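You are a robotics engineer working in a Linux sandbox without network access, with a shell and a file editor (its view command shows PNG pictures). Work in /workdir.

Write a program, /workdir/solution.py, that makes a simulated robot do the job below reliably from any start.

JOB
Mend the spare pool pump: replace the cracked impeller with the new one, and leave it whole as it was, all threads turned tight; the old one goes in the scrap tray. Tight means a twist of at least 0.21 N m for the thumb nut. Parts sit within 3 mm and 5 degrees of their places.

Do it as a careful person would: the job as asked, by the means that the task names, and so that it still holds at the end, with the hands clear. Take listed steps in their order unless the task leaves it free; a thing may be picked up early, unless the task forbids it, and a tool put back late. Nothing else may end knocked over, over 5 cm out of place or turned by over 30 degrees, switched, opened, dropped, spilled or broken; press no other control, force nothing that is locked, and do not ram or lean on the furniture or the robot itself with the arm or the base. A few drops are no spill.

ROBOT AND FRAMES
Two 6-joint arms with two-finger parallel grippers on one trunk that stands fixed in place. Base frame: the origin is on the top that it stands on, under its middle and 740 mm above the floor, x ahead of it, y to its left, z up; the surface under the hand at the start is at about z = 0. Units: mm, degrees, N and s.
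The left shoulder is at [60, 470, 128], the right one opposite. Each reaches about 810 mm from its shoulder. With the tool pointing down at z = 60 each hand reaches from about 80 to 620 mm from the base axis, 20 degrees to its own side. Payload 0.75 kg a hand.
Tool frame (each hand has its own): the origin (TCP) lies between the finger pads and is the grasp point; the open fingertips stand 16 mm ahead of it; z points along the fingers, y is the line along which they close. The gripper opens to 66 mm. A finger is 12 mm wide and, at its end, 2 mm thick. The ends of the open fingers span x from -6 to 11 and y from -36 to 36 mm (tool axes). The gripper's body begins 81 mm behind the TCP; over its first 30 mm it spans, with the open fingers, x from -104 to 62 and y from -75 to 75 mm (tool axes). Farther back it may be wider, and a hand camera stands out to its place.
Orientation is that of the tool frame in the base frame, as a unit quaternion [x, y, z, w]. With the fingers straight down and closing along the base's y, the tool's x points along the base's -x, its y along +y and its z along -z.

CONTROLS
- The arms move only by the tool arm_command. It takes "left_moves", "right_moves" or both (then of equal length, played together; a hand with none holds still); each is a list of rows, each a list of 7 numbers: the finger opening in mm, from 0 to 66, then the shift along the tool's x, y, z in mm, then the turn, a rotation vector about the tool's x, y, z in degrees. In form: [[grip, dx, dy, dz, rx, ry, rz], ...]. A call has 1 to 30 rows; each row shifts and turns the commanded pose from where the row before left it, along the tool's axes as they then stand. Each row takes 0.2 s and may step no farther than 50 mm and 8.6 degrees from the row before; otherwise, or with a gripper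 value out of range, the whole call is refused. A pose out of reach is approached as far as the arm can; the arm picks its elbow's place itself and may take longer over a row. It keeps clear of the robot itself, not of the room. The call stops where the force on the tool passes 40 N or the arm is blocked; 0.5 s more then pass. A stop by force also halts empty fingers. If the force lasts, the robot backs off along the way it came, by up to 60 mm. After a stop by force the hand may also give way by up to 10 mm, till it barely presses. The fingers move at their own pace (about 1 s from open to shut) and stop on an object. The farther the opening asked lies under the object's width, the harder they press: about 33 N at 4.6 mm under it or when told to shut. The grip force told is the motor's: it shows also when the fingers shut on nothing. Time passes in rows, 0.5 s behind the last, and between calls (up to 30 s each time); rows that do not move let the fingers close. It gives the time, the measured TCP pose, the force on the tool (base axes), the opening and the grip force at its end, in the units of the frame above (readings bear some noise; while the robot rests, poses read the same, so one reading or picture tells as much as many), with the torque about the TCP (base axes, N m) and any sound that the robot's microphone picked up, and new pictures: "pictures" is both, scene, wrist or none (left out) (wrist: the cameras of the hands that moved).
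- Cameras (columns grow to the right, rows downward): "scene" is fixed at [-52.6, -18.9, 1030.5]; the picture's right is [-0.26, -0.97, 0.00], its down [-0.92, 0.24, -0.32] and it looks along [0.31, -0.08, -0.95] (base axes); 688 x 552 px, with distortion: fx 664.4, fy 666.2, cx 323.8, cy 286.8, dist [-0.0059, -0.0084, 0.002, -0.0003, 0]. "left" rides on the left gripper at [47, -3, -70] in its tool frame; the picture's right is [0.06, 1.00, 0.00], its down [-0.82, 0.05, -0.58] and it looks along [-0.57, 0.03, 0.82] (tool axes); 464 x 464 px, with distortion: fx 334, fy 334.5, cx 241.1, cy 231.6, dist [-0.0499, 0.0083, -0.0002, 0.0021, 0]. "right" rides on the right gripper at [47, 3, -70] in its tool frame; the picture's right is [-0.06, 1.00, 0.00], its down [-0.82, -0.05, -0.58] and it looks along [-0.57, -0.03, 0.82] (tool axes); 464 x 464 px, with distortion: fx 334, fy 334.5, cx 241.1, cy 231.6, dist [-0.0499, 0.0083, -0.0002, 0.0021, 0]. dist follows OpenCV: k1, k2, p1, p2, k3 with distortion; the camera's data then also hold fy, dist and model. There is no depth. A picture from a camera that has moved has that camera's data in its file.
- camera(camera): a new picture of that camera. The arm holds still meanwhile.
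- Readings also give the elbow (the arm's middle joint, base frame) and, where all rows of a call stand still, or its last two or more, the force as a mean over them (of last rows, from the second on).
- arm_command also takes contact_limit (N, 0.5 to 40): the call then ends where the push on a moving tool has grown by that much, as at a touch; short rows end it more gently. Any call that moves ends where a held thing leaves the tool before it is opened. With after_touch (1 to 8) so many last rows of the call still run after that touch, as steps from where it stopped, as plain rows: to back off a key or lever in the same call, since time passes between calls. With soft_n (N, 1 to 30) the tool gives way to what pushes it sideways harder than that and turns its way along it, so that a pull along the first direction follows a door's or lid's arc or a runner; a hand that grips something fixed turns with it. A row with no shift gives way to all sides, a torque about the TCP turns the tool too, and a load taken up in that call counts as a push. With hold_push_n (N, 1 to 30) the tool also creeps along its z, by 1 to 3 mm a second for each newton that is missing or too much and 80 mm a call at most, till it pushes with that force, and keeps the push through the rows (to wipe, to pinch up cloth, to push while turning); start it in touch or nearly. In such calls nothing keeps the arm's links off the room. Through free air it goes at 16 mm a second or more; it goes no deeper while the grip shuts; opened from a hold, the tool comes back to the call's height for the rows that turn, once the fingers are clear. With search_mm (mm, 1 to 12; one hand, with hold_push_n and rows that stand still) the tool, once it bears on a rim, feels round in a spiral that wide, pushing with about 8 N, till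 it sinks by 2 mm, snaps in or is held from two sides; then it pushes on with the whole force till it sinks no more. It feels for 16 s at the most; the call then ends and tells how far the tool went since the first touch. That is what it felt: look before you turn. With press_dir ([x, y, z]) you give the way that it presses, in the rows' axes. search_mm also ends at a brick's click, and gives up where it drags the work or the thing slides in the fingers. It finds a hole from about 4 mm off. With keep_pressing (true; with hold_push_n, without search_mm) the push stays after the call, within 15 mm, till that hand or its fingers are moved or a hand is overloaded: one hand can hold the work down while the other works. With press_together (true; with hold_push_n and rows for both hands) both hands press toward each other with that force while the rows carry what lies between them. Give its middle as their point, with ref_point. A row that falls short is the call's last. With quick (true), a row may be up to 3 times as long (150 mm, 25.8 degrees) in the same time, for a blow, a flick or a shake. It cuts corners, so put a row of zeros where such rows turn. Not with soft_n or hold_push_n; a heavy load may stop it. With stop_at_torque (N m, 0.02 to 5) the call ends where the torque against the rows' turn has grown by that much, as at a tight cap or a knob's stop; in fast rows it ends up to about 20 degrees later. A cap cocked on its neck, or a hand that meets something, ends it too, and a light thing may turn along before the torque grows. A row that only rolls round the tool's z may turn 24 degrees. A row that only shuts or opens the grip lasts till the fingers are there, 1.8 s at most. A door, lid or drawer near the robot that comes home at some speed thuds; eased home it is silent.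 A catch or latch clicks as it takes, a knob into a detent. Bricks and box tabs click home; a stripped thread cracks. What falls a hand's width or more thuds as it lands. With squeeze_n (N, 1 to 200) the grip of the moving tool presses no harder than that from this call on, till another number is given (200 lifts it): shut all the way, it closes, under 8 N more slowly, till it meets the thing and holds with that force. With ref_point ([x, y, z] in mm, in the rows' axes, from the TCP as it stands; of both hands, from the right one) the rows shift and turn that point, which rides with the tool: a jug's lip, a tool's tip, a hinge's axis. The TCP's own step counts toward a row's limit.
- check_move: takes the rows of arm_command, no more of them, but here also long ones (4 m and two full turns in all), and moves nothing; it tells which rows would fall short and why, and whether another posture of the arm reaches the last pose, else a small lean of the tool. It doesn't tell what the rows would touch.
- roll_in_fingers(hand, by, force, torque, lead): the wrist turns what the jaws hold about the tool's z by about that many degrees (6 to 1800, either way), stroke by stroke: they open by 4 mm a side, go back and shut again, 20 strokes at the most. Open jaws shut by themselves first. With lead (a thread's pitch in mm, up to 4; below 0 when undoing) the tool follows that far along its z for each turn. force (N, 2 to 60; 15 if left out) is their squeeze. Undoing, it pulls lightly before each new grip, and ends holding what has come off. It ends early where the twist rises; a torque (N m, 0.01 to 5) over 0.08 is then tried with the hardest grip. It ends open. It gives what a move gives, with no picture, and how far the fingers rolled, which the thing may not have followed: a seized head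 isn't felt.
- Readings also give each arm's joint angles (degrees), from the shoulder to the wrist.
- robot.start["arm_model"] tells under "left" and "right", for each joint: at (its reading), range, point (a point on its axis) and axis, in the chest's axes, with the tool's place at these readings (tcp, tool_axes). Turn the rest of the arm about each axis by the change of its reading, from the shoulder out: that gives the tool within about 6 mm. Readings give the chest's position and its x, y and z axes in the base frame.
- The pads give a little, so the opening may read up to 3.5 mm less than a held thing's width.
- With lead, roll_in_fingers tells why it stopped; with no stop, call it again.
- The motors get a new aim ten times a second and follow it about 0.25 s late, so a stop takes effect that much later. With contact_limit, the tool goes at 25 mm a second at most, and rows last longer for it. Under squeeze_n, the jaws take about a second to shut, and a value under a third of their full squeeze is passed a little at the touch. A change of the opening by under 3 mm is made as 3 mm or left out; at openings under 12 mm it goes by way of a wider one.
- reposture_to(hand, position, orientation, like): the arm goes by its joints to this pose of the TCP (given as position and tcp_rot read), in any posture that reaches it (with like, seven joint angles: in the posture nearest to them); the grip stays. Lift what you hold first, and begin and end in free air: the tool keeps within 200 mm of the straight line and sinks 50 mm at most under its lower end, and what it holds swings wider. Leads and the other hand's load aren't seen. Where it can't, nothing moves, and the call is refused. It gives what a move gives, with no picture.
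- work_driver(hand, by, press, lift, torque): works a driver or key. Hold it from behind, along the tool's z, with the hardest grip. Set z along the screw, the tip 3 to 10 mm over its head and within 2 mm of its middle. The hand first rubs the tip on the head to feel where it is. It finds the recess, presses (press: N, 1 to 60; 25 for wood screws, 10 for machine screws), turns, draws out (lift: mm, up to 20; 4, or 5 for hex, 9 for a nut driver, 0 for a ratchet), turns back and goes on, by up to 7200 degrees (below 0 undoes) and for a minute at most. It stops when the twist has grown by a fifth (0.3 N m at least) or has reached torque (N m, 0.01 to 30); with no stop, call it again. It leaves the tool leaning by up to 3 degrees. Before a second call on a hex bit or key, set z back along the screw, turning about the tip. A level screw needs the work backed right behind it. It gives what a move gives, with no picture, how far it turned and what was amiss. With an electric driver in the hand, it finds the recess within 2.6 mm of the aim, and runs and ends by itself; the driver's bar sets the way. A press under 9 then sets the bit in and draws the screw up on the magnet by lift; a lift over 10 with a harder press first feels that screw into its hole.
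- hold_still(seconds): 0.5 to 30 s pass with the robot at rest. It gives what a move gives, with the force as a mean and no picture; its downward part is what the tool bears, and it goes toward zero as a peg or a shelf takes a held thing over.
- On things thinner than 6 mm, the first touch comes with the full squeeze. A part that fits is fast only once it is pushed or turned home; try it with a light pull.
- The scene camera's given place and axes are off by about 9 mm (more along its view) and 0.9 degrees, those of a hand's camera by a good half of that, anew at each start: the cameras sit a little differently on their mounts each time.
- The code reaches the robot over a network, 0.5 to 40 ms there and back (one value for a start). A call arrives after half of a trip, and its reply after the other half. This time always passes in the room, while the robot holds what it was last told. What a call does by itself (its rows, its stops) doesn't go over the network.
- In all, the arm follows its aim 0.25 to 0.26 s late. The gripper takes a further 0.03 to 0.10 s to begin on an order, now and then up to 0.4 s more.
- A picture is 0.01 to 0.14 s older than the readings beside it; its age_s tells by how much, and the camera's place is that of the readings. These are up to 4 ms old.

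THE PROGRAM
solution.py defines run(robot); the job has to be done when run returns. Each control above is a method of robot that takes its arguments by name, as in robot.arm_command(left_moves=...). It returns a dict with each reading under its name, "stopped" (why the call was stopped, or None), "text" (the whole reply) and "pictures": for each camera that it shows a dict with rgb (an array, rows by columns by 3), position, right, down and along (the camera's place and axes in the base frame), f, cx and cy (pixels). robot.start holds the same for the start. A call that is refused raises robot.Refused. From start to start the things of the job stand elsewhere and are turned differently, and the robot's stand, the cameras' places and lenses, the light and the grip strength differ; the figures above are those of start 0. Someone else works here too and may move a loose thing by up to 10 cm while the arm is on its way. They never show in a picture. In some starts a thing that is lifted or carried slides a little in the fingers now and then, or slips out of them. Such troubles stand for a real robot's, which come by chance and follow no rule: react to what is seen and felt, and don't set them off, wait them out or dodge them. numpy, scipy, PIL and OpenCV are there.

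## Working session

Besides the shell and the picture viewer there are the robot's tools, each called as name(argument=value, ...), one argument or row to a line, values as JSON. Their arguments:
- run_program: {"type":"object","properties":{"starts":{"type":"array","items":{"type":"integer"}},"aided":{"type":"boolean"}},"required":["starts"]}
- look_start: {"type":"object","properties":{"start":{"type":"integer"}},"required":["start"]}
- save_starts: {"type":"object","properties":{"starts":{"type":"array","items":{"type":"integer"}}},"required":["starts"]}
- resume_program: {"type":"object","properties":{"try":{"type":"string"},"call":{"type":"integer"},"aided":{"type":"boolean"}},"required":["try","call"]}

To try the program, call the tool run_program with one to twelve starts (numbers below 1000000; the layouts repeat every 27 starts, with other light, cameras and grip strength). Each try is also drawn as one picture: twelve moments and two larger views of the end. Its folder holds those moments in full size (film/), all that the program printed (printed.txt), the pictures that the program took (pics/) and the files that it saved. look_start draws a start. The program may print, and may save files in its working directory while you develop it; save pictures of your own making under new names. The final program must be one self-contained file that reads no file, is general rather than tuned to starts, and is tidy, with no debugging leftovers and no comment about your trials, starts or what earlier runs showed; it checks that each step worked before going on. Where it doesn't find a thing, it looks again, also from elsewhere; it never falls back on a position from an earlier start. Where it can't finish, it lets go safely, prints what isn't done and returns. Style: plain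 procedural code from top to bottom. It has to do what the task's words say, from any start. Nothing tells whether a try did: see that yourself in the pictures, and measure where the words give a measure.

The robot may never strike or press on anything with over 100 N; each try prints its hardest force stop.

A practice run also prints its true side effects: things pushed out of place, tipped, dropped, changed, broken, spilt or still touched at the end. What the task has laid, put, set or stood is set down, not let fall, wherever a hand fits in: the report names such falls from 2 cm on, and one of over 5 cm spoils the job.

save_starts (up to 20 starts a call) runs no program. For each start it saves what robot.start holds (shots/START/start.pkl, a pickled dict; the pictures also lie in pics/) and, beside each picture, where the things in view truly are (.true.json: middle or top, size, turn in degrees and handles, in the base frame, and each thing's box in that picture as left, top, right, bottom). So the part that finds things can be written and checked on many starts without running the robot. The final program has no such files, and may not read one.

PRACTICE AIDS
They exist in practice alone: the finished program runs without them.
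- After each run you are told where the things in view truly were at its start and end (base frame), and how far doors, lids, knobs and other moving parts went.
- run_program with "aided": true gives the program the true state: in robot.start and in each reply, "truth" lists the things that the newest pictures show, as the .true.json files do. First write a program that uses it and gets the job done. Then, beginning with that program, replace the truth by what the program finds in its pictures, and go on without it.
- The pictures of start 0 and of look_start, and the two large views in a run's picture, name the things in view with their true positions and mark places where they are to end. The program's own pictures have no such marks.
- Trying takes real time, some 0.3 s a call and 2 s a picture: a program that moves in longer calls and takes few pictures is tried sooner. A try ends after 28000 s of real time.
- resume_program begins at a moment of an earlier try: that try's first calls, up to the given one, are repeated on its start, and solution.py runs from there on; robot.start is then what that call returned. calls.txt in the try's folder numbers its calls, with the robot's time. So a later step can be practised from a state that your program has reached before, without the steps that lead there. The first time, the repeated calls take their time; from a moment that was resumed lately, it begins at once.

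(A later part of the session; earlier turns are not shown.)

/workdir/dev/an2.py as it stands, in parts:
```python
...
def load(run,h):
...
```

```bash
cd /workdir/runs; f(){ echo "=== $1 $2"; sed -n "$2p" 026_start$1/notes.txt | cut -c1-215; }; f 1 207,224; f 1 452,545; f 2 192,235; f 2 292,335
```

```text
=== 1 207,224
[268 625s] hold housing score 0.39 q 0.88 [2.04 0.25 7.27] d [-0.31 -0.05  0.23] [ 0.39 -0.04 -0.01] at [470.7  418.04  39.98] 43.82 TRUE [454.0, 407.0] z[39.0, 126.0] yaw -46.0 tilt 0
[270 628s]   lower [471.57 419.34  79.3 ] [ 0.18 -0.22 -0.61] [2.0, -0.3, 1.9]
[271 629s]   lower [471.56 419.43  76.63] [ 0.16 -0.13  0.22] [1.3, 0.4, 6.3]
[272 630s]   lower [472.75 418.91  76.59] [ 1.36 -0.65  3.68] [1.2, 1.0, 11.2]
[276 634s] sight housing score 0.62 q 0.85 [470.32 419.39   0.39] 43.88 [0.24 0.07] moved [-0.83  0.22  0.23] TRUE [454.0, 408.0] z[0.0, 86.0] yaw -46.0 tilt 0
[276 634s] CHECKPOINT s9
[276 634s] PICK left diffuser 0.00
[278 639s] sight diffuser score 0.58 q 0.94 [355.55 107.52 138.1 ] 0.18 [ 0.02 -0.16] moved [0.06 0.23 0.1 ] TRUE [348.0, 106.0] z[138.0, 184.0] yaw -90.0 tilt 0
[279 640s] settle 0 [-1.43 -0.31 -0.04] [-0.07  0.14 -0.13] [-0.01  0.12 -0.45 -0.05  0.17 -0.  ]
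[280 642s] TROUBLE take_off diffuser the diffuser or something else is under the fingertips
[280 642s] CHECKPOINT trouble280
[280 642s] PICK left diffuser 0.00
[282 644s] sight diffuser score 0.58 q 0.91 [355.51 107.56 137.98] 0.14 [ 0.07 -0.14] moved [-0.04  0.04 -0.12] TRUE [348.0, 106.0] z[138.0, 184.0] yaw -90.0 tilt 0
[283 645s] settle 0 [ 1.39 -0.96 -0.5 ] [ 0.12 -0.1   0.15] [-0.02 -0.17 -0.06  0.06  0.05 -0.1 ]
[284 646s] settle 1 [ 0.99 -0.96 -0.51] [-0.04  0.1   0.15] [ 0.01 -0.31  0.12  0.02 -0.01 -0.14]
[286 648s] sight diffuser score 0.44 q 0.90 [355.86 107.69 138.02] 0.23 [-0.   -0.15] moved [0.35 0.13 0.04] TRUE [348.0, 106.0] z[138.0, 184.0] yaw -90.0 tilt 0
[286 648s] settle 0 [-0.42  0.61 -0.56] [-0.19  0.1  -0.12] [ 0.08 -0.14 -0.21 -0.07  0.24 -0.05]
[287 649s] closed diffuser 38.50 [-0.6   0.7   0.18] 32.50
=== 1 452,545
[542 1030s] probe third nut 0 foot 201.39 [ 0.02 -0.38  6.2 ] TRUE [393.0, 60.0] z[201.0, 220.0] yaw 46.0 tilt 1
[544 1033s] settle 0 [ 0.22 -1.43  2.93] [-0.44 -0.4  -0.31] [-0.04  0.04 -0.3  -0.03  0.29 -0.09]
[545 1034s] settle 1 [-1.07  0.78  0.29] [ 0.38  0.1  -0.09] [-0.07  0.04 -0.27  0.03  0.13 -0.03]
[546 1035s] settle 2 [-0.48 -0.52 -0.79] [-0.11  0.24 -0.13] [-0.06  0.04 -0.31 -0.08  0.16 -0.01]
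[547 1036s] settle 3 [-0.16  0.79 -1.02] [0.33 0.2  0.15] [-0.07 -0.03 -0.26 -0.06  0.01 -0.03]
[548 1036s] settle 4 [ 1.33 -0.51 -1.56] [-0.09  0.    0.1 ] [-0.03 -0.13 -0.2  -0.09  0.08 -0.04]
[549 1038s]   lower [405.51  61.27 225.94] [ 0.17 -0.19  2.76] [10.8, -16.6, 7.9]
[550 1038s]   lower [405.6   61.27 225.95] [ 0.26 -0.19  5.49] [9.9, -14.3, 9.3]
[550 1038s] probe third nut 1 foot 203.37 [ 0.26 -0.19  5.49] TRUE [396.0, 59.0] z[203.0, 222.0] yaw 46.0 tilt 1
[552 1040s] settle 0 [ 1.21 -0.64 -0.46] [-0.19 -0.   -0.04] [ 0.04 -0.31  0.06 -0.18  0.12  0.04]
[553 1041s] settle 1 [0.6  0.37 0.13] [-0.18 -0.   -0.16] [ 0.09 -0.21 -0.1  -0.23  0.26  0.1 ]
[554 1042s] settle 2 [-0.38  1.87  1.9 ] [0.12 0.05 0.23] [ 0.12 -0.11 -0.13 -0.21  0.13  0.07]
[555 1043s] settle 3 [0.31 1.17 2.04] [-0.06 -0.22  0.2 ] [ 0.14  0.01 -0.19 -0.15  0.14  0.03]
[556 1044s] settle 4 [-0.49 -0.15  1.94] [-0.18 -0.   -0.15] [ 0.14  0.03 -0.07 -0.19  0.06  0.09]
[557 1045s]   lower [401.96  61.95 224.45] [-0.95 -0.9  -2.23] [13.1, -17.7, 6.4]
[558 1046s]   lower [402.33  61.76 223.99] [-0.58 -1.1   0.04] [11.5, -15.5, 8.3]
[559 1047s]   lower [402.61  62.58 220.85] [-0.3  -0.28 -0.38] [12.9, -16.2, 8.4]
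[560 1048s]   lower [402.59  62.58 220.88] [-0.32 -0.28  2.37] [12.0, -14.9, 9.3]
[560 1048s] probe third nut 2 foot 198.29 [-0.32 -0.28  2.37] TRUE [394.0, 61.0] z[198.0, 217.0] yaw 46.0 tilt 0
[561 1052s] start 0 197.75 [ 0.43 -0.05  2.45] 0.09 TRUE [394.0, 61.0] z[198.0, 217.0] yaw -89.0 tilt 0
[562 1053s]   pull 0.11
[564 1056s] TROUBLE screw_on third nut a place is out of the left arm's reach
[564 1056s] CHECKPOINT trouble564
[566 1060s] sight third nut score 0.84 q 0.92 [401.43  62.05 197.52] -68.19 [ 0. -0.] moved [-0.16  0.27 -0.17] TRUE [394.0, 61.0] z[198.0, 217.0] yaw -90.0 tilt 0
[567 1061s] settle 0 [ 0.62 -0.51 -2.18] [ 0.22 -0.06  0.18] [ 0.09 -0.12 -0.1  -0.03  0.15 -0.05]
[569 1063s] sight third nut score 0.87 q 0.97 [401.4   61.93 197.87] -68.19 [0. 0.] moved [-0.03 -0.13  0.35] TRUE [394.0, 61.0] z[198.0, 217.0] yaw -90.0 tilt 0
[569 1063s] settle 0 [-0.59 -0.39 -0.6 ] [-0.04  0.02 -0.42] [ 0.06 -0.09 -0.18 -0.11  0.22  0.21]
[569 1063s] RUN DOWN third nut [0.21 0.15 5.87]
[574 1067s] idle [0.08 0.08 0.1  0.13 0.11]
[575 1071s]   regrip 28.10 [-0.91 -0.21  1.99]
[576 1075s]   down 197.49 -68.00 0.18 28.10 TRUE [394.0, 61.0] z[197.0, 216.0] yaw 136.0 tilt 0
[577 1080s]   regrip 28.90 [-0.52  0.2   1.67]
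[578 1084s]   down 197.11 -68.00 0.19 28.90 TRUE [394.0, 61.0] z[197.0, 216.0] yaw 0.0 tilt 0
[579 1089s]   regrip 28.10 [-0.53 -0.21  0.74]
[580 1093s]   down 196.73 -68.00 0.11 28.10 TRUE [394.0, 61.0] z[196.0, 216.0] yaw -135.0 tilt 0
[581 1098s]   regrip 28.90 [-0.41 -0.01  1.71]
[582 1102s]   down 196.36 -68.00 0.19 28.90 TRUE [394.0, 61.0] z[196.0, 215.0] yaw 89.0 tilt 0
[583 1107s]   regrip 28.10 [-0.22  0.1   1.28]
[584 1111s]   down 195.98 -68.00 0.08 28.10 TRUE [394.0, 61.0] z[196.0, 215.0] yaw -44.0 tilt 0
[585 1116s]   regrip 28.90 [-0.82 -0.11  1.55]
[586 1120s]   down 195.60 -68.00 0.22 28.90 TRUE [394.0, 61.0] z[195.0, 214.0] yaw -178.0 tilt 0
[587 1124s]   regrip 28.60 [-1.    0.35  0.97]
[588 1125s]   tight 25 0.05 28.60 [-0.92  0.45  0.87] TRUE [394.0, 61.0] z[195.0, 214.0] yaw 179.0 tilt 0
[589 1126s]   tight 20 0.09 28.60 [-0.94  0.44  0.79] TRUE [394.0, 61.0] z[195.0, 214.0] yaw 174.0 tilt 0
[590 1126s]   tight 15 0.03 28.60 [-0.83  0.55  0.8 ] TRUE [394.0, 61.0] z[195.0, 214.0] yaw 169.0 tilt 0
[591 1127s]   tight 10 0.02 28.60 [-0.8   0.64  0.78] TRUE [394.0, 61.0] z[195.0, 214.0] yaw 164.0 tilt 0
[592 1128s]   tight 5 0.03 28.60 [-0.76  0.81  0.76] TRUE [394.0, 61.0] z[195.0, 214.0] yaw 159.0 tilt 0
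[593 1128s]   tight 0 0.03 28.60 [-0.7   0.88  0.83] TRUE [394.0, 61.0] z[195.0, 214.0] yaw 154.0 tilt 0
[594 1129s]   tight -5 0.05 28.60 [-0.64  0.92  0.9 ] TRUE [394.0, 61.0] z[195.0, 214.0] yaw 149.0 tilt 0
[595 1130s]   tight -10 0.06 28.60 [-0.54  0.96  0.83] TRUE [394.0, 61.0] z[195.0, 214.0] yaw 144.0 tilt 0
[596 1131s]   tight -15 0.01 28.60 [-0.35  0.96  0.85] TRUE [394.0, 61.0] z[195.0, 214.0] yaw 139.0 tilt 0
[597 1132s]   tight -20 0.08 28.60 [-0.35  1.05  0.89] TRUE [394.0, 61.0] z[195.0, 214.0] yaw 134.0 tilt 0
[598 1132s]   tight -25 -0.03 28.60 [-0.15  0.99  0.87] TRUE [394.0, 61.0] z[195.0, 214.0] yaw 129.0 tilt 0
[599 1136s]   regrip 28.90 [-0.61  0.25  1.49]
[600 1136s]   tight 25 -0.01 28.90 [-0.65  0.36  1.44] TRUE [394.0, 61.0] z[195.0, 214.0] yaw 124.0 tilt 0
[601 1137s]   tight 20 0.03 28.90 [-0.65  0.36  1.33] TRUE [394.0, 61.0] z[195.0, 214.0] yaw 119.0 tilt 0
[602 1138s]   tight 15 0.06 28.90 [-0.54  0.36  1.43] TRUE [394.0, 61.0] z[195.0, 214.0] yaw 114.0 tilt 0
[603 1139s]   tight 10 0.06 28.90 [-0.32  0.54  1.23] TRUE [394.0, 61.0] z[195.0, 214.0] yaw 109.0 tilt 0
[604 1140s]   tight 5 0.01 28.90 [-0.28  0.63  1.33] TRUE [394.0, 61.0] z[195.0, 214.0] yaw 104.0 tilt 0
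[605 1140s]   tight 0 0.06 28.90 [-0.31  0.58  1.28] TRUE [394.0, 61.0] z[195.0, 214.0] yaw 99.0 tilt 0
[606 1141s]   tight -5 0.05 28.90 [-0.24  0.63  1.34] TRUE [394.0, 61.0] z[195.0, 214.0] yaw 94.0 tilt 0
[607 1142s]   tight -10 0.01 28.90 [-0.15  0.66  1.37] TRUE [394.0, 61.0] z[195.0, 214.0] yaw 89.0 tilt 0
[608 1142s]   tight -15 0.01 28.90 [-0.25  0.66  1.47] TRUE [394.0, 61.0] z[195.0, 214.0] yaw 84.0 tilt 0
[609 1143s]   tight -20 0.06 28.90 [-0.26  0.74  1.51] TRUE [394.0, 61.0] z[195.0, 214.0] yaw 79.0 tilt 0
[610 1144s]   tight -25 -0.01 28.90 [-0.15  0.69  1.49] TRUE [394.0, 61.0] z[195.0, 214.0] yaw 74.0 tilt 0
[611 1145s]   tight -30 0.06 28.90 [-0.15  0.75  1.52] TRUE [394.0, 61.0] z[195.0, 214.0] yaw 69.0 tilt 0
[612 1148s]   regrip 28.90 [-1.12  0.46 -0.12]
[613 1149s]   tight 25 0.09 28.90 [-1.16  0.44 -0.2 ] TRUE [394.0, 61.0] z[195.0, 214.0] yaw 65.0 tilt 0
[614 1149s]   tight 20 0.01 28.90 [-1.05  0.56 -0.2 ] TRUE [394.0, 61.0] z[195.0, 214.0] yaw 60.0 tilt 0
[615 1150s]   tight 15 0.02 28.90 [-0.94  0.65 -0.21] TRUE [394.0, 61.0] z[195.0, 214.0] yaw 55.0 tilt 0
[616 1151s]   tight 10 0.01 28.90 [-0.9   0.74 -0.24] TRUE [394.0, 61.0] z[195.0, 214.0] yaw 50.0 tilt 0
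[617 1152s]   tight 5 -0.00 28.90 [-0.65  0.81 -0.06] TRUE [394.0, 61.0] z[195.0, 214.0] yaw 45.0 tilt 0
[618 1152s]   tight 0 -0.02 28.90 [-0.6   0.97 -0.08] TRUE [394.0, 61.0] z[195.0, 214.0] yaw 40.0 tilt 0
[619 1155s]   regrip 28.90 [-1.62  0.56  0.17]
[620 1156s]   tight 25 0.06 28.90 [-1.55  0.65  0.08] TRUE [394.0, 61.0] z[195.0, 214.0] yaw 37.0 tilt 0
[621 1156s]   tight 20 0.02 28.90 [-1.45  0.77  0.1 ] TRUE [394.0, 61.0] z[195.0, 214.0] yaw 32.0 tilt 0
[622 1157s]   tight 15 -0.02 28.90 [-1.34  0.85  0.09] TRUE [394.0, 61.0] z[195.0, 214.0] yaw 27.0 tilt 0
[623 1158s]   tight 10 -0.01 28.90 [-1.31  0.94  0.08] TRUE [394.0, 61.0] z[195.0, 214.0] yaw 22.0 tilt 0
[624 1158s]   tight 5 -0.02 28.90 [-1.17  1.02  0.07] TRUE [394.0, 61.0] z[195.0, 214.0] yaw 17.0 tilt 0
[625 1159s]   tight 0 -0.04 28.90 [-0.91  1.07  0.23] TRUE [394.0, 61.0] z[195.0, 214.0] yaw 12.0 tilt 0
[627 1161s] TROUBLE screw_on third nut the third nut doesn't get tight
[627 1161s] CHECKPOINT trouble627
[629 1163s] sight third nut score 0.83 q 0.95 [401.3   61.89 194.59] -68.19 [ 0. -0.] moved [0.12 0.11 2.59] TRUE [394.0, 61.0] z[195.0, 214.0] yaw 12.0 tilt 0
[630 1164s] settle 0 [-0.68  0.38 -2.82] [0.37 0.25 0.09] [ 0.02 -0.11 -0.5  -0.06  0.25  0.12]
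[631 1165s] settle 1 [-0.46  0.56  1.93] [0.17 0.09 0.1 ] [ 0.01 -0.17 -0.22 -0.04 -0.05  0.08]
[633 1168s] sight third nut score 0.86 q 0.95 [401.26  62.06 195.23] -68.19 [0. 0.] moved [-0.05  0.17  0.64] TRUE [394.0, 61.0] z[195.0, 214.0] yaw 12.0 tilt 0
[633 1168s] settle 0 [ 0.93 -1.11 -1.55] [-0.02 -0.09  0.12] [-0.01 -0.35 -0.06  0.02  0.01 -0.01]
[634 1169s] settle 1 [-0.76  0.89 -0.91] [0.32 0.14 0.13] [-0.02 -0.33 -0.13  0.07 -0.06 -0.07]
[635 1170s] settle 2 [ 0.04 -0.21  1.85] [-0.13 -0.04  0.12] [-0.02 -0.34  0.02  0.06 -0.15 -0.12]
[636 1170s] settle 3 [ 0.83 -1.1   0.9 ] [-0.37 -0.32  0.07] [-0.02 -0.31  0.02  0.08  0.02 -0.16]
[636 1170s] RUN DOWN third nut [0.08 0.28 3.23]
[641 1174s] idle [0.12 0.09 0.07 0.12 0.09]
[642 1178s]   regrip 28.90 [0.37 0.31 2.23]
[643 1182s]   down 194.85 -68.00 0.15 28.90 TRUE [394.0, 61.0] z[195.0, 214.0] yaw -122.0 tilt 0
=== 2 192,235
[246 643s]   pull 0.26
[247 648s]   regrip 28.90 [-0.08  0.37  1.7 ]
[248 653s] stroke 198.61 28.90 [-0.21  0.13  2.53] -0.09 TRUE [338.0, 25.0] z[198.0, 217.0] yaw 171.0 tilt 0
[249 654s]   pull 0.14
[250 660s]   regrip 28.70 [-0.87 -0.42  1.97]
[251 664s] stroke 199.05 28.50 [0.6  0.42 2.99] -0.09 TRUE [338.0, 25.0] z[198.0, 217.0] yaw -30.0 tilt 0
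[252 666s]   pull 8.03
[252 666s] TROUBLE take_off fourth nut a place is out of the left arm's reach
[252 666s] CHECKPOINT trouble252
[252 666s] parking fourth nut 1.21 [310. 250.   0.]
[254 670s] hold fourth nut score 0.59 q 0.93 [ 4.3  -0.62  9.22] d [ 1.06 -0.61  2.16] [-0.02  1.05  0.  ] at [309.35 249.67  37.71] 42.35 TRUE [312.0, 253.0] z[38.0, 57.0] yaw -67.0 tilt 0
[256 673s]   lower [313.2  250.14  28.44] [ 1.01  0.14 -0.01] [1.2, 0.3, 3.9]
[257 674s]   lower [313.22 250.1   24.76] [ 1.02  0.09 -0.19] [1.8, 0.3, 5.1]
[258 675s]   lower [313.73 249.8   24.66] [ 1.53 -0.21  3.21] [1.0, 1.5, 11.3]
[259 676s]   lower [314.75 248.84  24.45] [ 2.55 -1.16  6.5 ] [-3.3, 4.2, 18.8]
[263 680s] sight fourth nut score 0.83 q 0.94 [310.12 250.09  -0.54] 42.10 [ 0. -0.] moved [-0.23  0.42 -1.16] TRUE [313.0, 254.0] z[0.0, 19.0] yaw -67.0 tilt 0
[263 680s] CHECKPOINT s8
[263 680s] PICK left housing 2.50
[265 684s] sight housing score 0.56 q 0.79 [379.53  68.44 138.52] -0.29 [0.18 0.03] moved [-0.57 -0.05  0.52] TRUE [370.0, 71.0] z[138.0, 224.0] yaw -90.0 tilt 0
[266 686s] settle 0 [-0.44  1.37  4.06] [-0.28 -0.32 -0.03] [-0.01  0.2  -0.29  0.    0.04 -0.07]
[267 686s] settle 1 [ 0.45 -0.72 -0.04] [-0.18 -0.11 -0.04] [-0.03  0.19 -0.3  -0.01  0.14 -0.05]
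[269 689s] sight housing score 0.33 q 0.85 [379.88  68.06 138.39] -0.27 [-0.19  0.14] moved [ 0.35 -0.38 -0.13] TRUE [370.0, 71.0] z[138.0, 224.0] yaw -90.0 tilt 0
[269 689s] settle 0 [ 0.27 -0.66 -2.64] [ 0.46  0.76 -0.12] [-0.03 -0.19 -0.01 -0.09 -0.12  0.  ]
[270 690s] settle 1 [ 0.08  0.06 -0.66] [-0.28  0.1  -0.05] [ 0.02 -0.14 -0.15 -0.21  0.03  0.07]
[271 692s] closed housing 46.90 [-0.    1.1  -0.02] 32.70
[272 695s] STOPPED arm_command stopped in row 11 (left hand): the held thing left the tool; the commanded pose is now the measured one
[272 695s] lifted 0.00 [0. 0. 0.] [-2.0, 3.4, -2.0]
[272 695s] TROUBLE take_off housing the housing doesn't come away
[272 695s] CHECKPOINT trouble272
[273 696s] PICK left housing 2.50
[275 698s] sight housing score 0.53 q 0.76 [380.38  67.9  138.01] -0.20 [ 0.22 -0.1 ] moved [ 0.5  -0.16 -0.38] TRUE [370.0, 70.0] z[138.0, 224.0] yaw -90.0 tilt 0
[276 699s] settle 0 [-0.76 -0.21 -1.43] [ 0.34  0.03 -0.24] [-0.08 -0.21 -0.2  -0.11 -0.05  0.17]
[278 702s] sight housing score 0.33 q 0.80 [380.59  67.42 138.3 ] -0.37 [-0.19  0.19] moved [ 0.21 -0.49  0.29] TRUE [370.0, 70.0] z[138.0, 224.0] yaw -90.0 tilt 0
[278 702s] settle 0 [ 0.88 -0.18 -2.75] [0.29 0.62 0.16] [-0.01 -0.35 -0.31 -0.24  0.09  0.24]
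[279 703s] settle 1 [ 1.79  0.52 -0.49] [ 0.05 -0.02  0.41] [ 0.05 -0.42 -0.23 -0.19  0.08  0.13]
[280 704s] settle 2 [ 1.18  0.33 -0.58] [0.13 0.05 0.15] [ 0.09 -0.5  -0.13 -0.17  0.01  0.12]
[281 705s] settle 3 [ 1.08  0.33 -0.48] [0.14 0.05 0.05] [ 0.13 -0.58 -0.04 -0.16 -0.06  0.14]
[282 706s] closed housing 46.90 [-0.9  -0.39 -0.  ] 32.60
[283 711s] lifted 46.90 [-1.44  0.2  -1.98] [-9.2, 11.0, -10.3]
[284 712s] hold housing score 0.36 q 0.85 [ 3.57 -0.17  6.52] d [ 0.66 -0.42 -0.64] [0.22 0.51 0.02] at [379.01  68.67 208.  ] -0.72 TRUE [369.0, 70.0] z[208.0, 294.0] yaw -90.0 tilt 0
[284 712s] parking housing 0.98 [470. 260.   0.]
[286 716s] hold housing score 0.40 q 0.90 [ 3.35 -0.12  6.58] d [-0.09  0.2   0.02] [-0.13  0.11 -0.03] at [468.34 259.95  38.41] 24.12 TRUE [459.0, 258.0] z[39.0, 126.0] yaw -65.0 tilt 0
[288 719s]   lower [468.89 258.91  79.13] [-2.45 -0.52 -0.61] [0.5, -2.1, 1.1]
[289 720s]   lower [469.29 258.65  76.13] [-2.05 -0.78 -0.1 ] [0.1, -0.6, 1.9]
=== 2 292,335
[362 836s] in tray? [ 0.8  -7.76  3.7 ]
[362 836s] CHECKPOINT s12
[362 836s] PICK left new impeller 1.06
[366 850s] sight new impeller score 0.70 q 0.82 [258.02 -80.02   1.63] 15.06 [0.01 0.12] moved [-0.88  1.33  1.45] TRUE [264.0, -77.0] z[0.0, 31.0] yaw -75.0 tilt 0
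[367 851s] settle 0 [-1.19 -0.9   4.79] [-0.33 -0.01 -0.08] [-0.1  -0.27  0.07 -0.09 -0.17  0.02]
[368 852s] settle 1 [-1.9   0.14 -2.21] [-0.09  0.06 -0.06] [-0.16 -0.13 -0.35 -0.13  0.15  0.02]
[369 853s] settle 2 [-0.7  -0.21  2.29] [ 0.16  0.13 -0.17] [-0.18 -0.22 -0.   -0.16 -0.19  0.06]
[371 856s] sight new impeller score 0.49 q 0.83 [257.83 -80.25   1.87] 15.00 [0.07 0.15] moved [-0.19 -0.23  0.24] TRUE [264.0, -77.0] z[0.0, 31.0] yaw -75.0 tilt 0
[371 856s] settle 0 [ 0.07 -0.15  0.86] [-0.06 -0.01 -0.1 ] [-0.17 -0.22  0.13 -0.22 -0.29  0.18]
[372 857s] closed new impeller 21.30 [ 0.1   0.21 -2.1 ] 33.50
[373 858s] lifted 21.30 [-0.11  2.38 -7.2 ] [1.3, -1.8, -5.0]
[373 858s] TROUBLE put_in new impeller the new impeller doesn't come away
[373 858s] CHECKPOINT trouble373
[374 859s] PICK left new impeller 1.06
[376 864s] sight new impeller score 0.71 q 0.85 [257.79 -77.99   1.45] 14.97 [0.12 0.14] moved [-0.04  2.26 -0.42] TRUE [264.0, -75.0] z[0.0, 31.0] yaw -75.0 tilt 0
[377 865s] settle 0 [ 2.99 -2.99 12.15] [-1.13 -0.39  0.56] [-0.05 -0.03  1.35 -0.21 -0.85 -0.11]
[378 866s] settle 1 [1.58 1.05 2.68] [0.1  0.13 0.31] [ 0.03 -0.02  1.53 -0.25 -1.09 -0.16]
[379 867s] settle 2 [1.48 0.57 0.97] [-0.07 -0.03  0.32] [ 0.09  0.02  1.51 -0.24 -1.09 -0.23]
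[380 868s] TROUBLE put_in new impeller the new impeller or something else is under the fingertips
[380 868s] CHECKPOINT trouble380
[384 884s] sight new impeller score 0.73 q 0.80 [258.27 -76.44  -0.04] 14.75 [0. 0.] moved [ 0.48  1.55 -1.5 ] TRUE [264.0, -75.0] z[0.0, 31.0] yaw -75.0 tilt 0
[384 884s] PICK left new impeller 1.07
[388 899s] sight new impeller score 0.66 q 0.83 [257.59 -78.1    1.78] 14.92 [0.08 0.16] moved [-0.68 -1.66  1.82] TRUE [264.0, -75.0] z[0.0, 31.0] yaw -75.0 tilt 0
[389 900s] settle 0 [0.48 0.06 4.23] [-0.2  -0.14  0.13] [ 0.11  0.25  1.62 -0.19 -1.27 -0.32]
[390 901s] settle 1 [-0.42 -0.21 -0.35] [-0.37  0.01 -0.1 ] [ 0.1   0.41  1.29 -0.25 -0.96 -0.26]
[392 904s] sight new impeller score 0.53 q 0.83 [257.22 -78.21   2.  ] 15.01 [0.09 0.16] moved [-0.37 -0.11  0.22] TRUE [264.0, -75.0] z[0.0, 31.0] yaw -75.0 tilt 0
[392 904s] settle 0 [-0.05 -0.98  3.03] [-0.53 -0.17 -0.27] [ 0.06  0.73  1.09 -0.28 -0.69 -0.16]
[393 905s] settle 1 [0.94 0.92 0.81] [ 0.2  -0.24  0.21] [ 0.07  0.77  1.08 -0.15 -0.77 -0.26]
[394 906s] settle 2 [ 0.64 -0.79  0.43] [ 0.04 -0.08  0.2 ] [ 0.06  0.65  1.36 -0.11 -0.91 -0.35]
[395 906s] settle 3 [ 0.14  0.21 -1.36] [0.29 0.16 0.11] [ 0.08  0.5   1.55 -0.12 -1.08 -0.39]
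[396 908s] closed new impeller 20.90 [-1.2   0.22 -2.09] 32.90
[397 909s] lifted 20.90 [-1.61  1.57 -5.89] [1.2, -1.7, -5.5]
[397 909s] TROUBLE put_in new impeller the new impeller doesn't come away
[397 909s] CHECKPOINT trouble397
[398 910s] PICK left new impeller 1.06
[400 914s] sight new impeller score 0.72 q 0.84 [254.71 -76.69   1.68] 13.83 [0.05 0.15] moved [-2.51  1.51 -0.32] TRUE [261.0, -74.0] z[0.0, 31.0] yaw -76.0 tilt 0
[401 915s] settle 0 [ 0.86 -2.41  7.63] [-0.88 -0.29  0.6 ] [ 0.07  0.76  2.03 -0.11 -1.17 -0.82]
[402 916s] settle 1 [-0.64 -1.39  4.44] [-0.72 -0.17 -0.13] [ 0.05  1.    1.91 -0.16 -0.99 -0.79]
[403 917s] settle 2 [-0.05 -0.51  6.73] [-0.15 -0.26 -0.06] [ 0.01  1.09  2.24 -0.08 -1.32 -0.82]
[405 920s] sight new impeller score 0.48 q 0.82 [254.6  -77.19   2.09] 13.88 [0.06 0.17] moved [-0.12 -0.5   0.41] TRUE [261.0, -74.0] z[0.0, 31.0] yaw -76.0 tilt 0
[405 920s] settle 0 [-1.23  0.84  1.24] [ 0.04  0.03 -0.19] [-0.06  1.29  2.09 -0.1  -1.39 -0.79]
[406 921s] settle 1 [-0.53 -0.98  3.45] [-0.29  0.04 -0.2 ] [-0.07  1.36  2.22 -0.15 -1.49 -0.72]
[407 922s] settle 2 [-0.13 -0.96  1.14] [-0.37 -0.03 -0.11] [-0.06  1.42  2.17 -0.2  -1.36 -0.67]
[408 923s] settle 3 [ 0.17 -1.48  1.35] [-0.29  0.04 -0.2 ] [-0.05  1.37  2.37 -0.26 -1.41 -0.58]
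```

```bash
cd /workdir/runs; sed -n 364,382p 026_start2/calls.txt | cut -c1-330; cd ../dev; cat > /tmp/a.py <<'E'
import sys; sys.path.insert(0,'/workdir/dev')
from tools import *
for f in sorted(glob.glob('/workdir/runs/026_start2/views/0[34]*'))[6:22]:
    v,A,J=pickle.load(open(f,'rb')); a=A[v['hand']]
    print(f.split('/')[-1],v['hand'],'q',v['q'],'plan-q',a['q']-v['q'],'bias',a['bias'],'lean',a['lean'], 'tcp',v['tcp'])
E
python3 /tmp/a.py; python3 - <<'E'
import pickle
s=pickle.load(open('/workdir/shots/2/start.pkl','rb'))
print(s['arm_model']['left'])
E
```

```text
364 843.4 s arm_command
365 849.5 s arm_command
366 850.3 s arm_command
367 851.2 s arm_command
368 852.1 s arm_command
369 853.1 s arm_command
370 854.9 s arm_command
371 855.6 s arm_command
372 856.9 s arm_command
373 858.2 s arm_command
374 859.2 s arm_command
375 863.0 s arm_command
376 863.7 s arm_command
377 864.6 s arm_command
378 865.7 s arm_command
379 866.7 s arm_command
380 868.4 s arm_command
381 874.7 s arm_command
382 878.9 s arm_command
0326_held.pkl left q [ 51.5   36.44  40.39  -1.11 103.29  -1.99] plan-q [ 0.15 -0.18  0.02 -0.12 -0.15 -0.11] bias [-0.03 -0.48 -0.15 -0.02  0.04  0.04] lean [-0.64  1.   -1.    0.93  1.    0.58] tcp [382.06  65.21 200.18]
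0328_held.pkl left q [77.02 29.45 77.02 -0.74 73.36 -2.8 ] plan-q [-0.17  0.29 -0.05 -0.44  0.21  0.18] bias [-0.03 -0.48 -0.15 -0.02  0.04  0.04] lean [ 1.    1.    1.    0.91 -1.    0.52] tcp [168.12  -4.13  72.82]
0336_parked.pkl left q [77.02 29.99 78.49 -0.92 71.31 -2.46] plan-q [-0.17  0.3  -0.26 -0.37  0.23 -0.09] bias [-0.03 -0.48 -0.15 -0.02  0.04  0.04] lean [ 1.   -1.   -1.   -0.84  1.    0.55] tcp [168.45  -3.06  60.83]
0340_down.pkl right q [  32.31  -35.53  110.96   -0.37   68.04 -162.92] plan-q [-0.28  0.09 -0.05  0.39 -0.03 -0.15] bias [0. 0. 0. 0. 0. 0.] lean [ 1. -1.  1.  1. -1. -1.] tcp [ 296.21 -322.7   320.04]
0342_hover.pkl right q [77.27 30.66 78.3  -0.15 69.71 -3.02] plan-q [-0.02 -0.22  0.03  0.02  0.1  -0.02] bias [0. 0. 0. 0. 0. 0.] lean [ 1.   1.   1.  -0.9 -1.  -0.2] tcp [168.47   4.3   58.45]
0345_around.pkl right q [77.2  32.64 80.13  0.05 65.76 -3.74] plan-q [ 0.04  0.03  0.12 -0.12 -0.31  0.09] bias [-0.05 -0.14  0.01  0.03  0.04  0.05] lean [-1.    1.    1.    1.   -1.    0.67] tcp [168.65   5.24  32.66]
0348_held.pkl right q [77.04 32.18 79.3   0.27 67.9  -3.66] plan-q [ 0.17 -0.45 -0.04 -0.22 -0.36 -0.07] bias [-0.02 -0.12  0.09 -0.06 -0.18  0.11] lean [-1.   -1.   -1.    0.92  1.    0.89] tcp [168.82   3.    40.63]
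0350_held.pkl right q [ 32.95   7.02 111.97  -0.43  60.05  -2.84] plan-q [-0.03  0.12 -0.36  0.44  0.13 -0.3 ] bias [-0.02 -0.12  0.09 -0.06 -0.18  0.11] lean [-1.    1.    1.   -0.24 -1.   -1.  ] tcp [ 358.46 -279.57   73.99]
0359_parked.pkl right q [ 33.11   8.29 113.49  -0.36  57.12  -2.45] plan-q [-0.1   0.13 -0.56  0.36  0.19 -0.49] bias [-0.02 -0.12  0.09 -0.06 -0.18  0.11] lean [ 1.   -1.   -1.   -0.27  1.    1.  ] tcp [ 357.3  -278.85   59.21]
0362_down.pkl right q [  33.01  -34.56  110.27   -0.43   67.85 -162.92] plan-q [-0.12 -0.1   0.19  0.46 -0.16 -0.15] bias [-0.02 -0.12  0.09 -0.06 -0.18  0.11] lean [-1.   -1.    1.    0.27 -1.   -1.  ] tcp [ 298.57 -317.36  320.52]
0366_hover.pkl left q [ 69.81  50.81  39.02   0.74  84.36 -23.23] plan-q [-0.15  1.03  0.38 -0.08 -0.52 -0.05] bias [-0.03 -0.48 -0.15 -0.02  0.04  0.04] lean [ 1.   -1.    1.   -0.74 -1.   -1.  ] tcp [257.43 -85.47  71.19]
0371_around.pkl left q [ 69.67  51.77  44.25   0.84  78.89 -23.7 ] plan-q [ 0.01  0.01  0.19 -0.09 -0.14  0.17] bias [-0.18 -0.22 -0.   -0.16 -0.19  0.06] lean [-1.  1.  1. -1. -1. -1.] tcp [257.92 -83.2   34.02]
0376_hover.pkl left q [ 69.45  50.35  38.67   0.74  84.3  -22.86] plan-q [ 0.23  0.75  1.82  0.05 -0.92 -0.49] bias [-0.17 -0.22  0.13 -0.22 -0.29  0.18] lean [ 1.   -1.    1.   -0.69 -1.   -1.  ] tcp [261.64 -85.92  77.88]
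0384_down.pkl right q [  63.23  -18.3    99.25   -0.06   63.17 -163.04] plan-q [-0.03 -0.66 -0.19  0.17  0.21 -0.18] bias [-0.02 -0.12  0.09 -0.06 -0.18  0.11] lean [ 1.  1.  1.  1. -1. -1.] tcp [ 227.67 -138.55  314.78]
0388_hover.pkl left q [ 69.62  49.41  43.11   0.54  82.01 -23.35] plan-q [-0.06  0.63 -0.25  0.14  0.17  0.02] bias [ 0.09  0.02  1.51 -0.24 -1.09 -0.23] lean [ 1.    1.    1.   -0.62 -1.   -1.  ] tcp [258.22 -79.7   63.48]
0392_around.pkl left q [ 69.69  50.64  46.     0.86  77.76 -23.37] plan-q [-0.06  0.46 -0.28 -0.05  0.37  0.14] bias [ 0.1   0.41  1.29 -0.25 -0.96 -0.26] lean [ 1.    1.    1.   -1.   -1.   -0.99] tcp [257.23 -81.97  36.31]
{'at': [59.55, 16.94, 0.01, 40.38, 0.17, 123.77, 59.39], 'range': [[-175.0, 175.0], [-104.0, 70.0], [0.0, 0.0], [2.0, 178.0], [-175.0, 175.0], [-105.0, 126.0], [-175.0, 175.0]], 'point': [[60.0, 470.0, -48.0], [60.0, 470.0, 0.0], [60.0, 470.0, 0.0], [133.2, 345.6, 269.7], [218.5, 200.4, 377.7], [261.1, 127.9, 431.7], [259.9, 129.5, 326.9]], 'axis': [[0.0, 0.0, -1.0], [0.8621, 0.5068, 0.0], [0.0, 0.0, 0.0], [0.8621, 0.5068, 0.0], [-0.4265, 0.7256, -0.54], [0.8629, 0.5054, -0.0025], [0.0117, -0.0151, 0.9998]], 'slides': [False, False, False, False, False, False, False], 'tcp': [258.9, 130.9, 232.0], 'tool_axes': [[-0.9999, 0.0036, 0.011], [0.0037, 0.9999, 0.0151], [-0.0109, 0.0151, -0.9998]]}
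```

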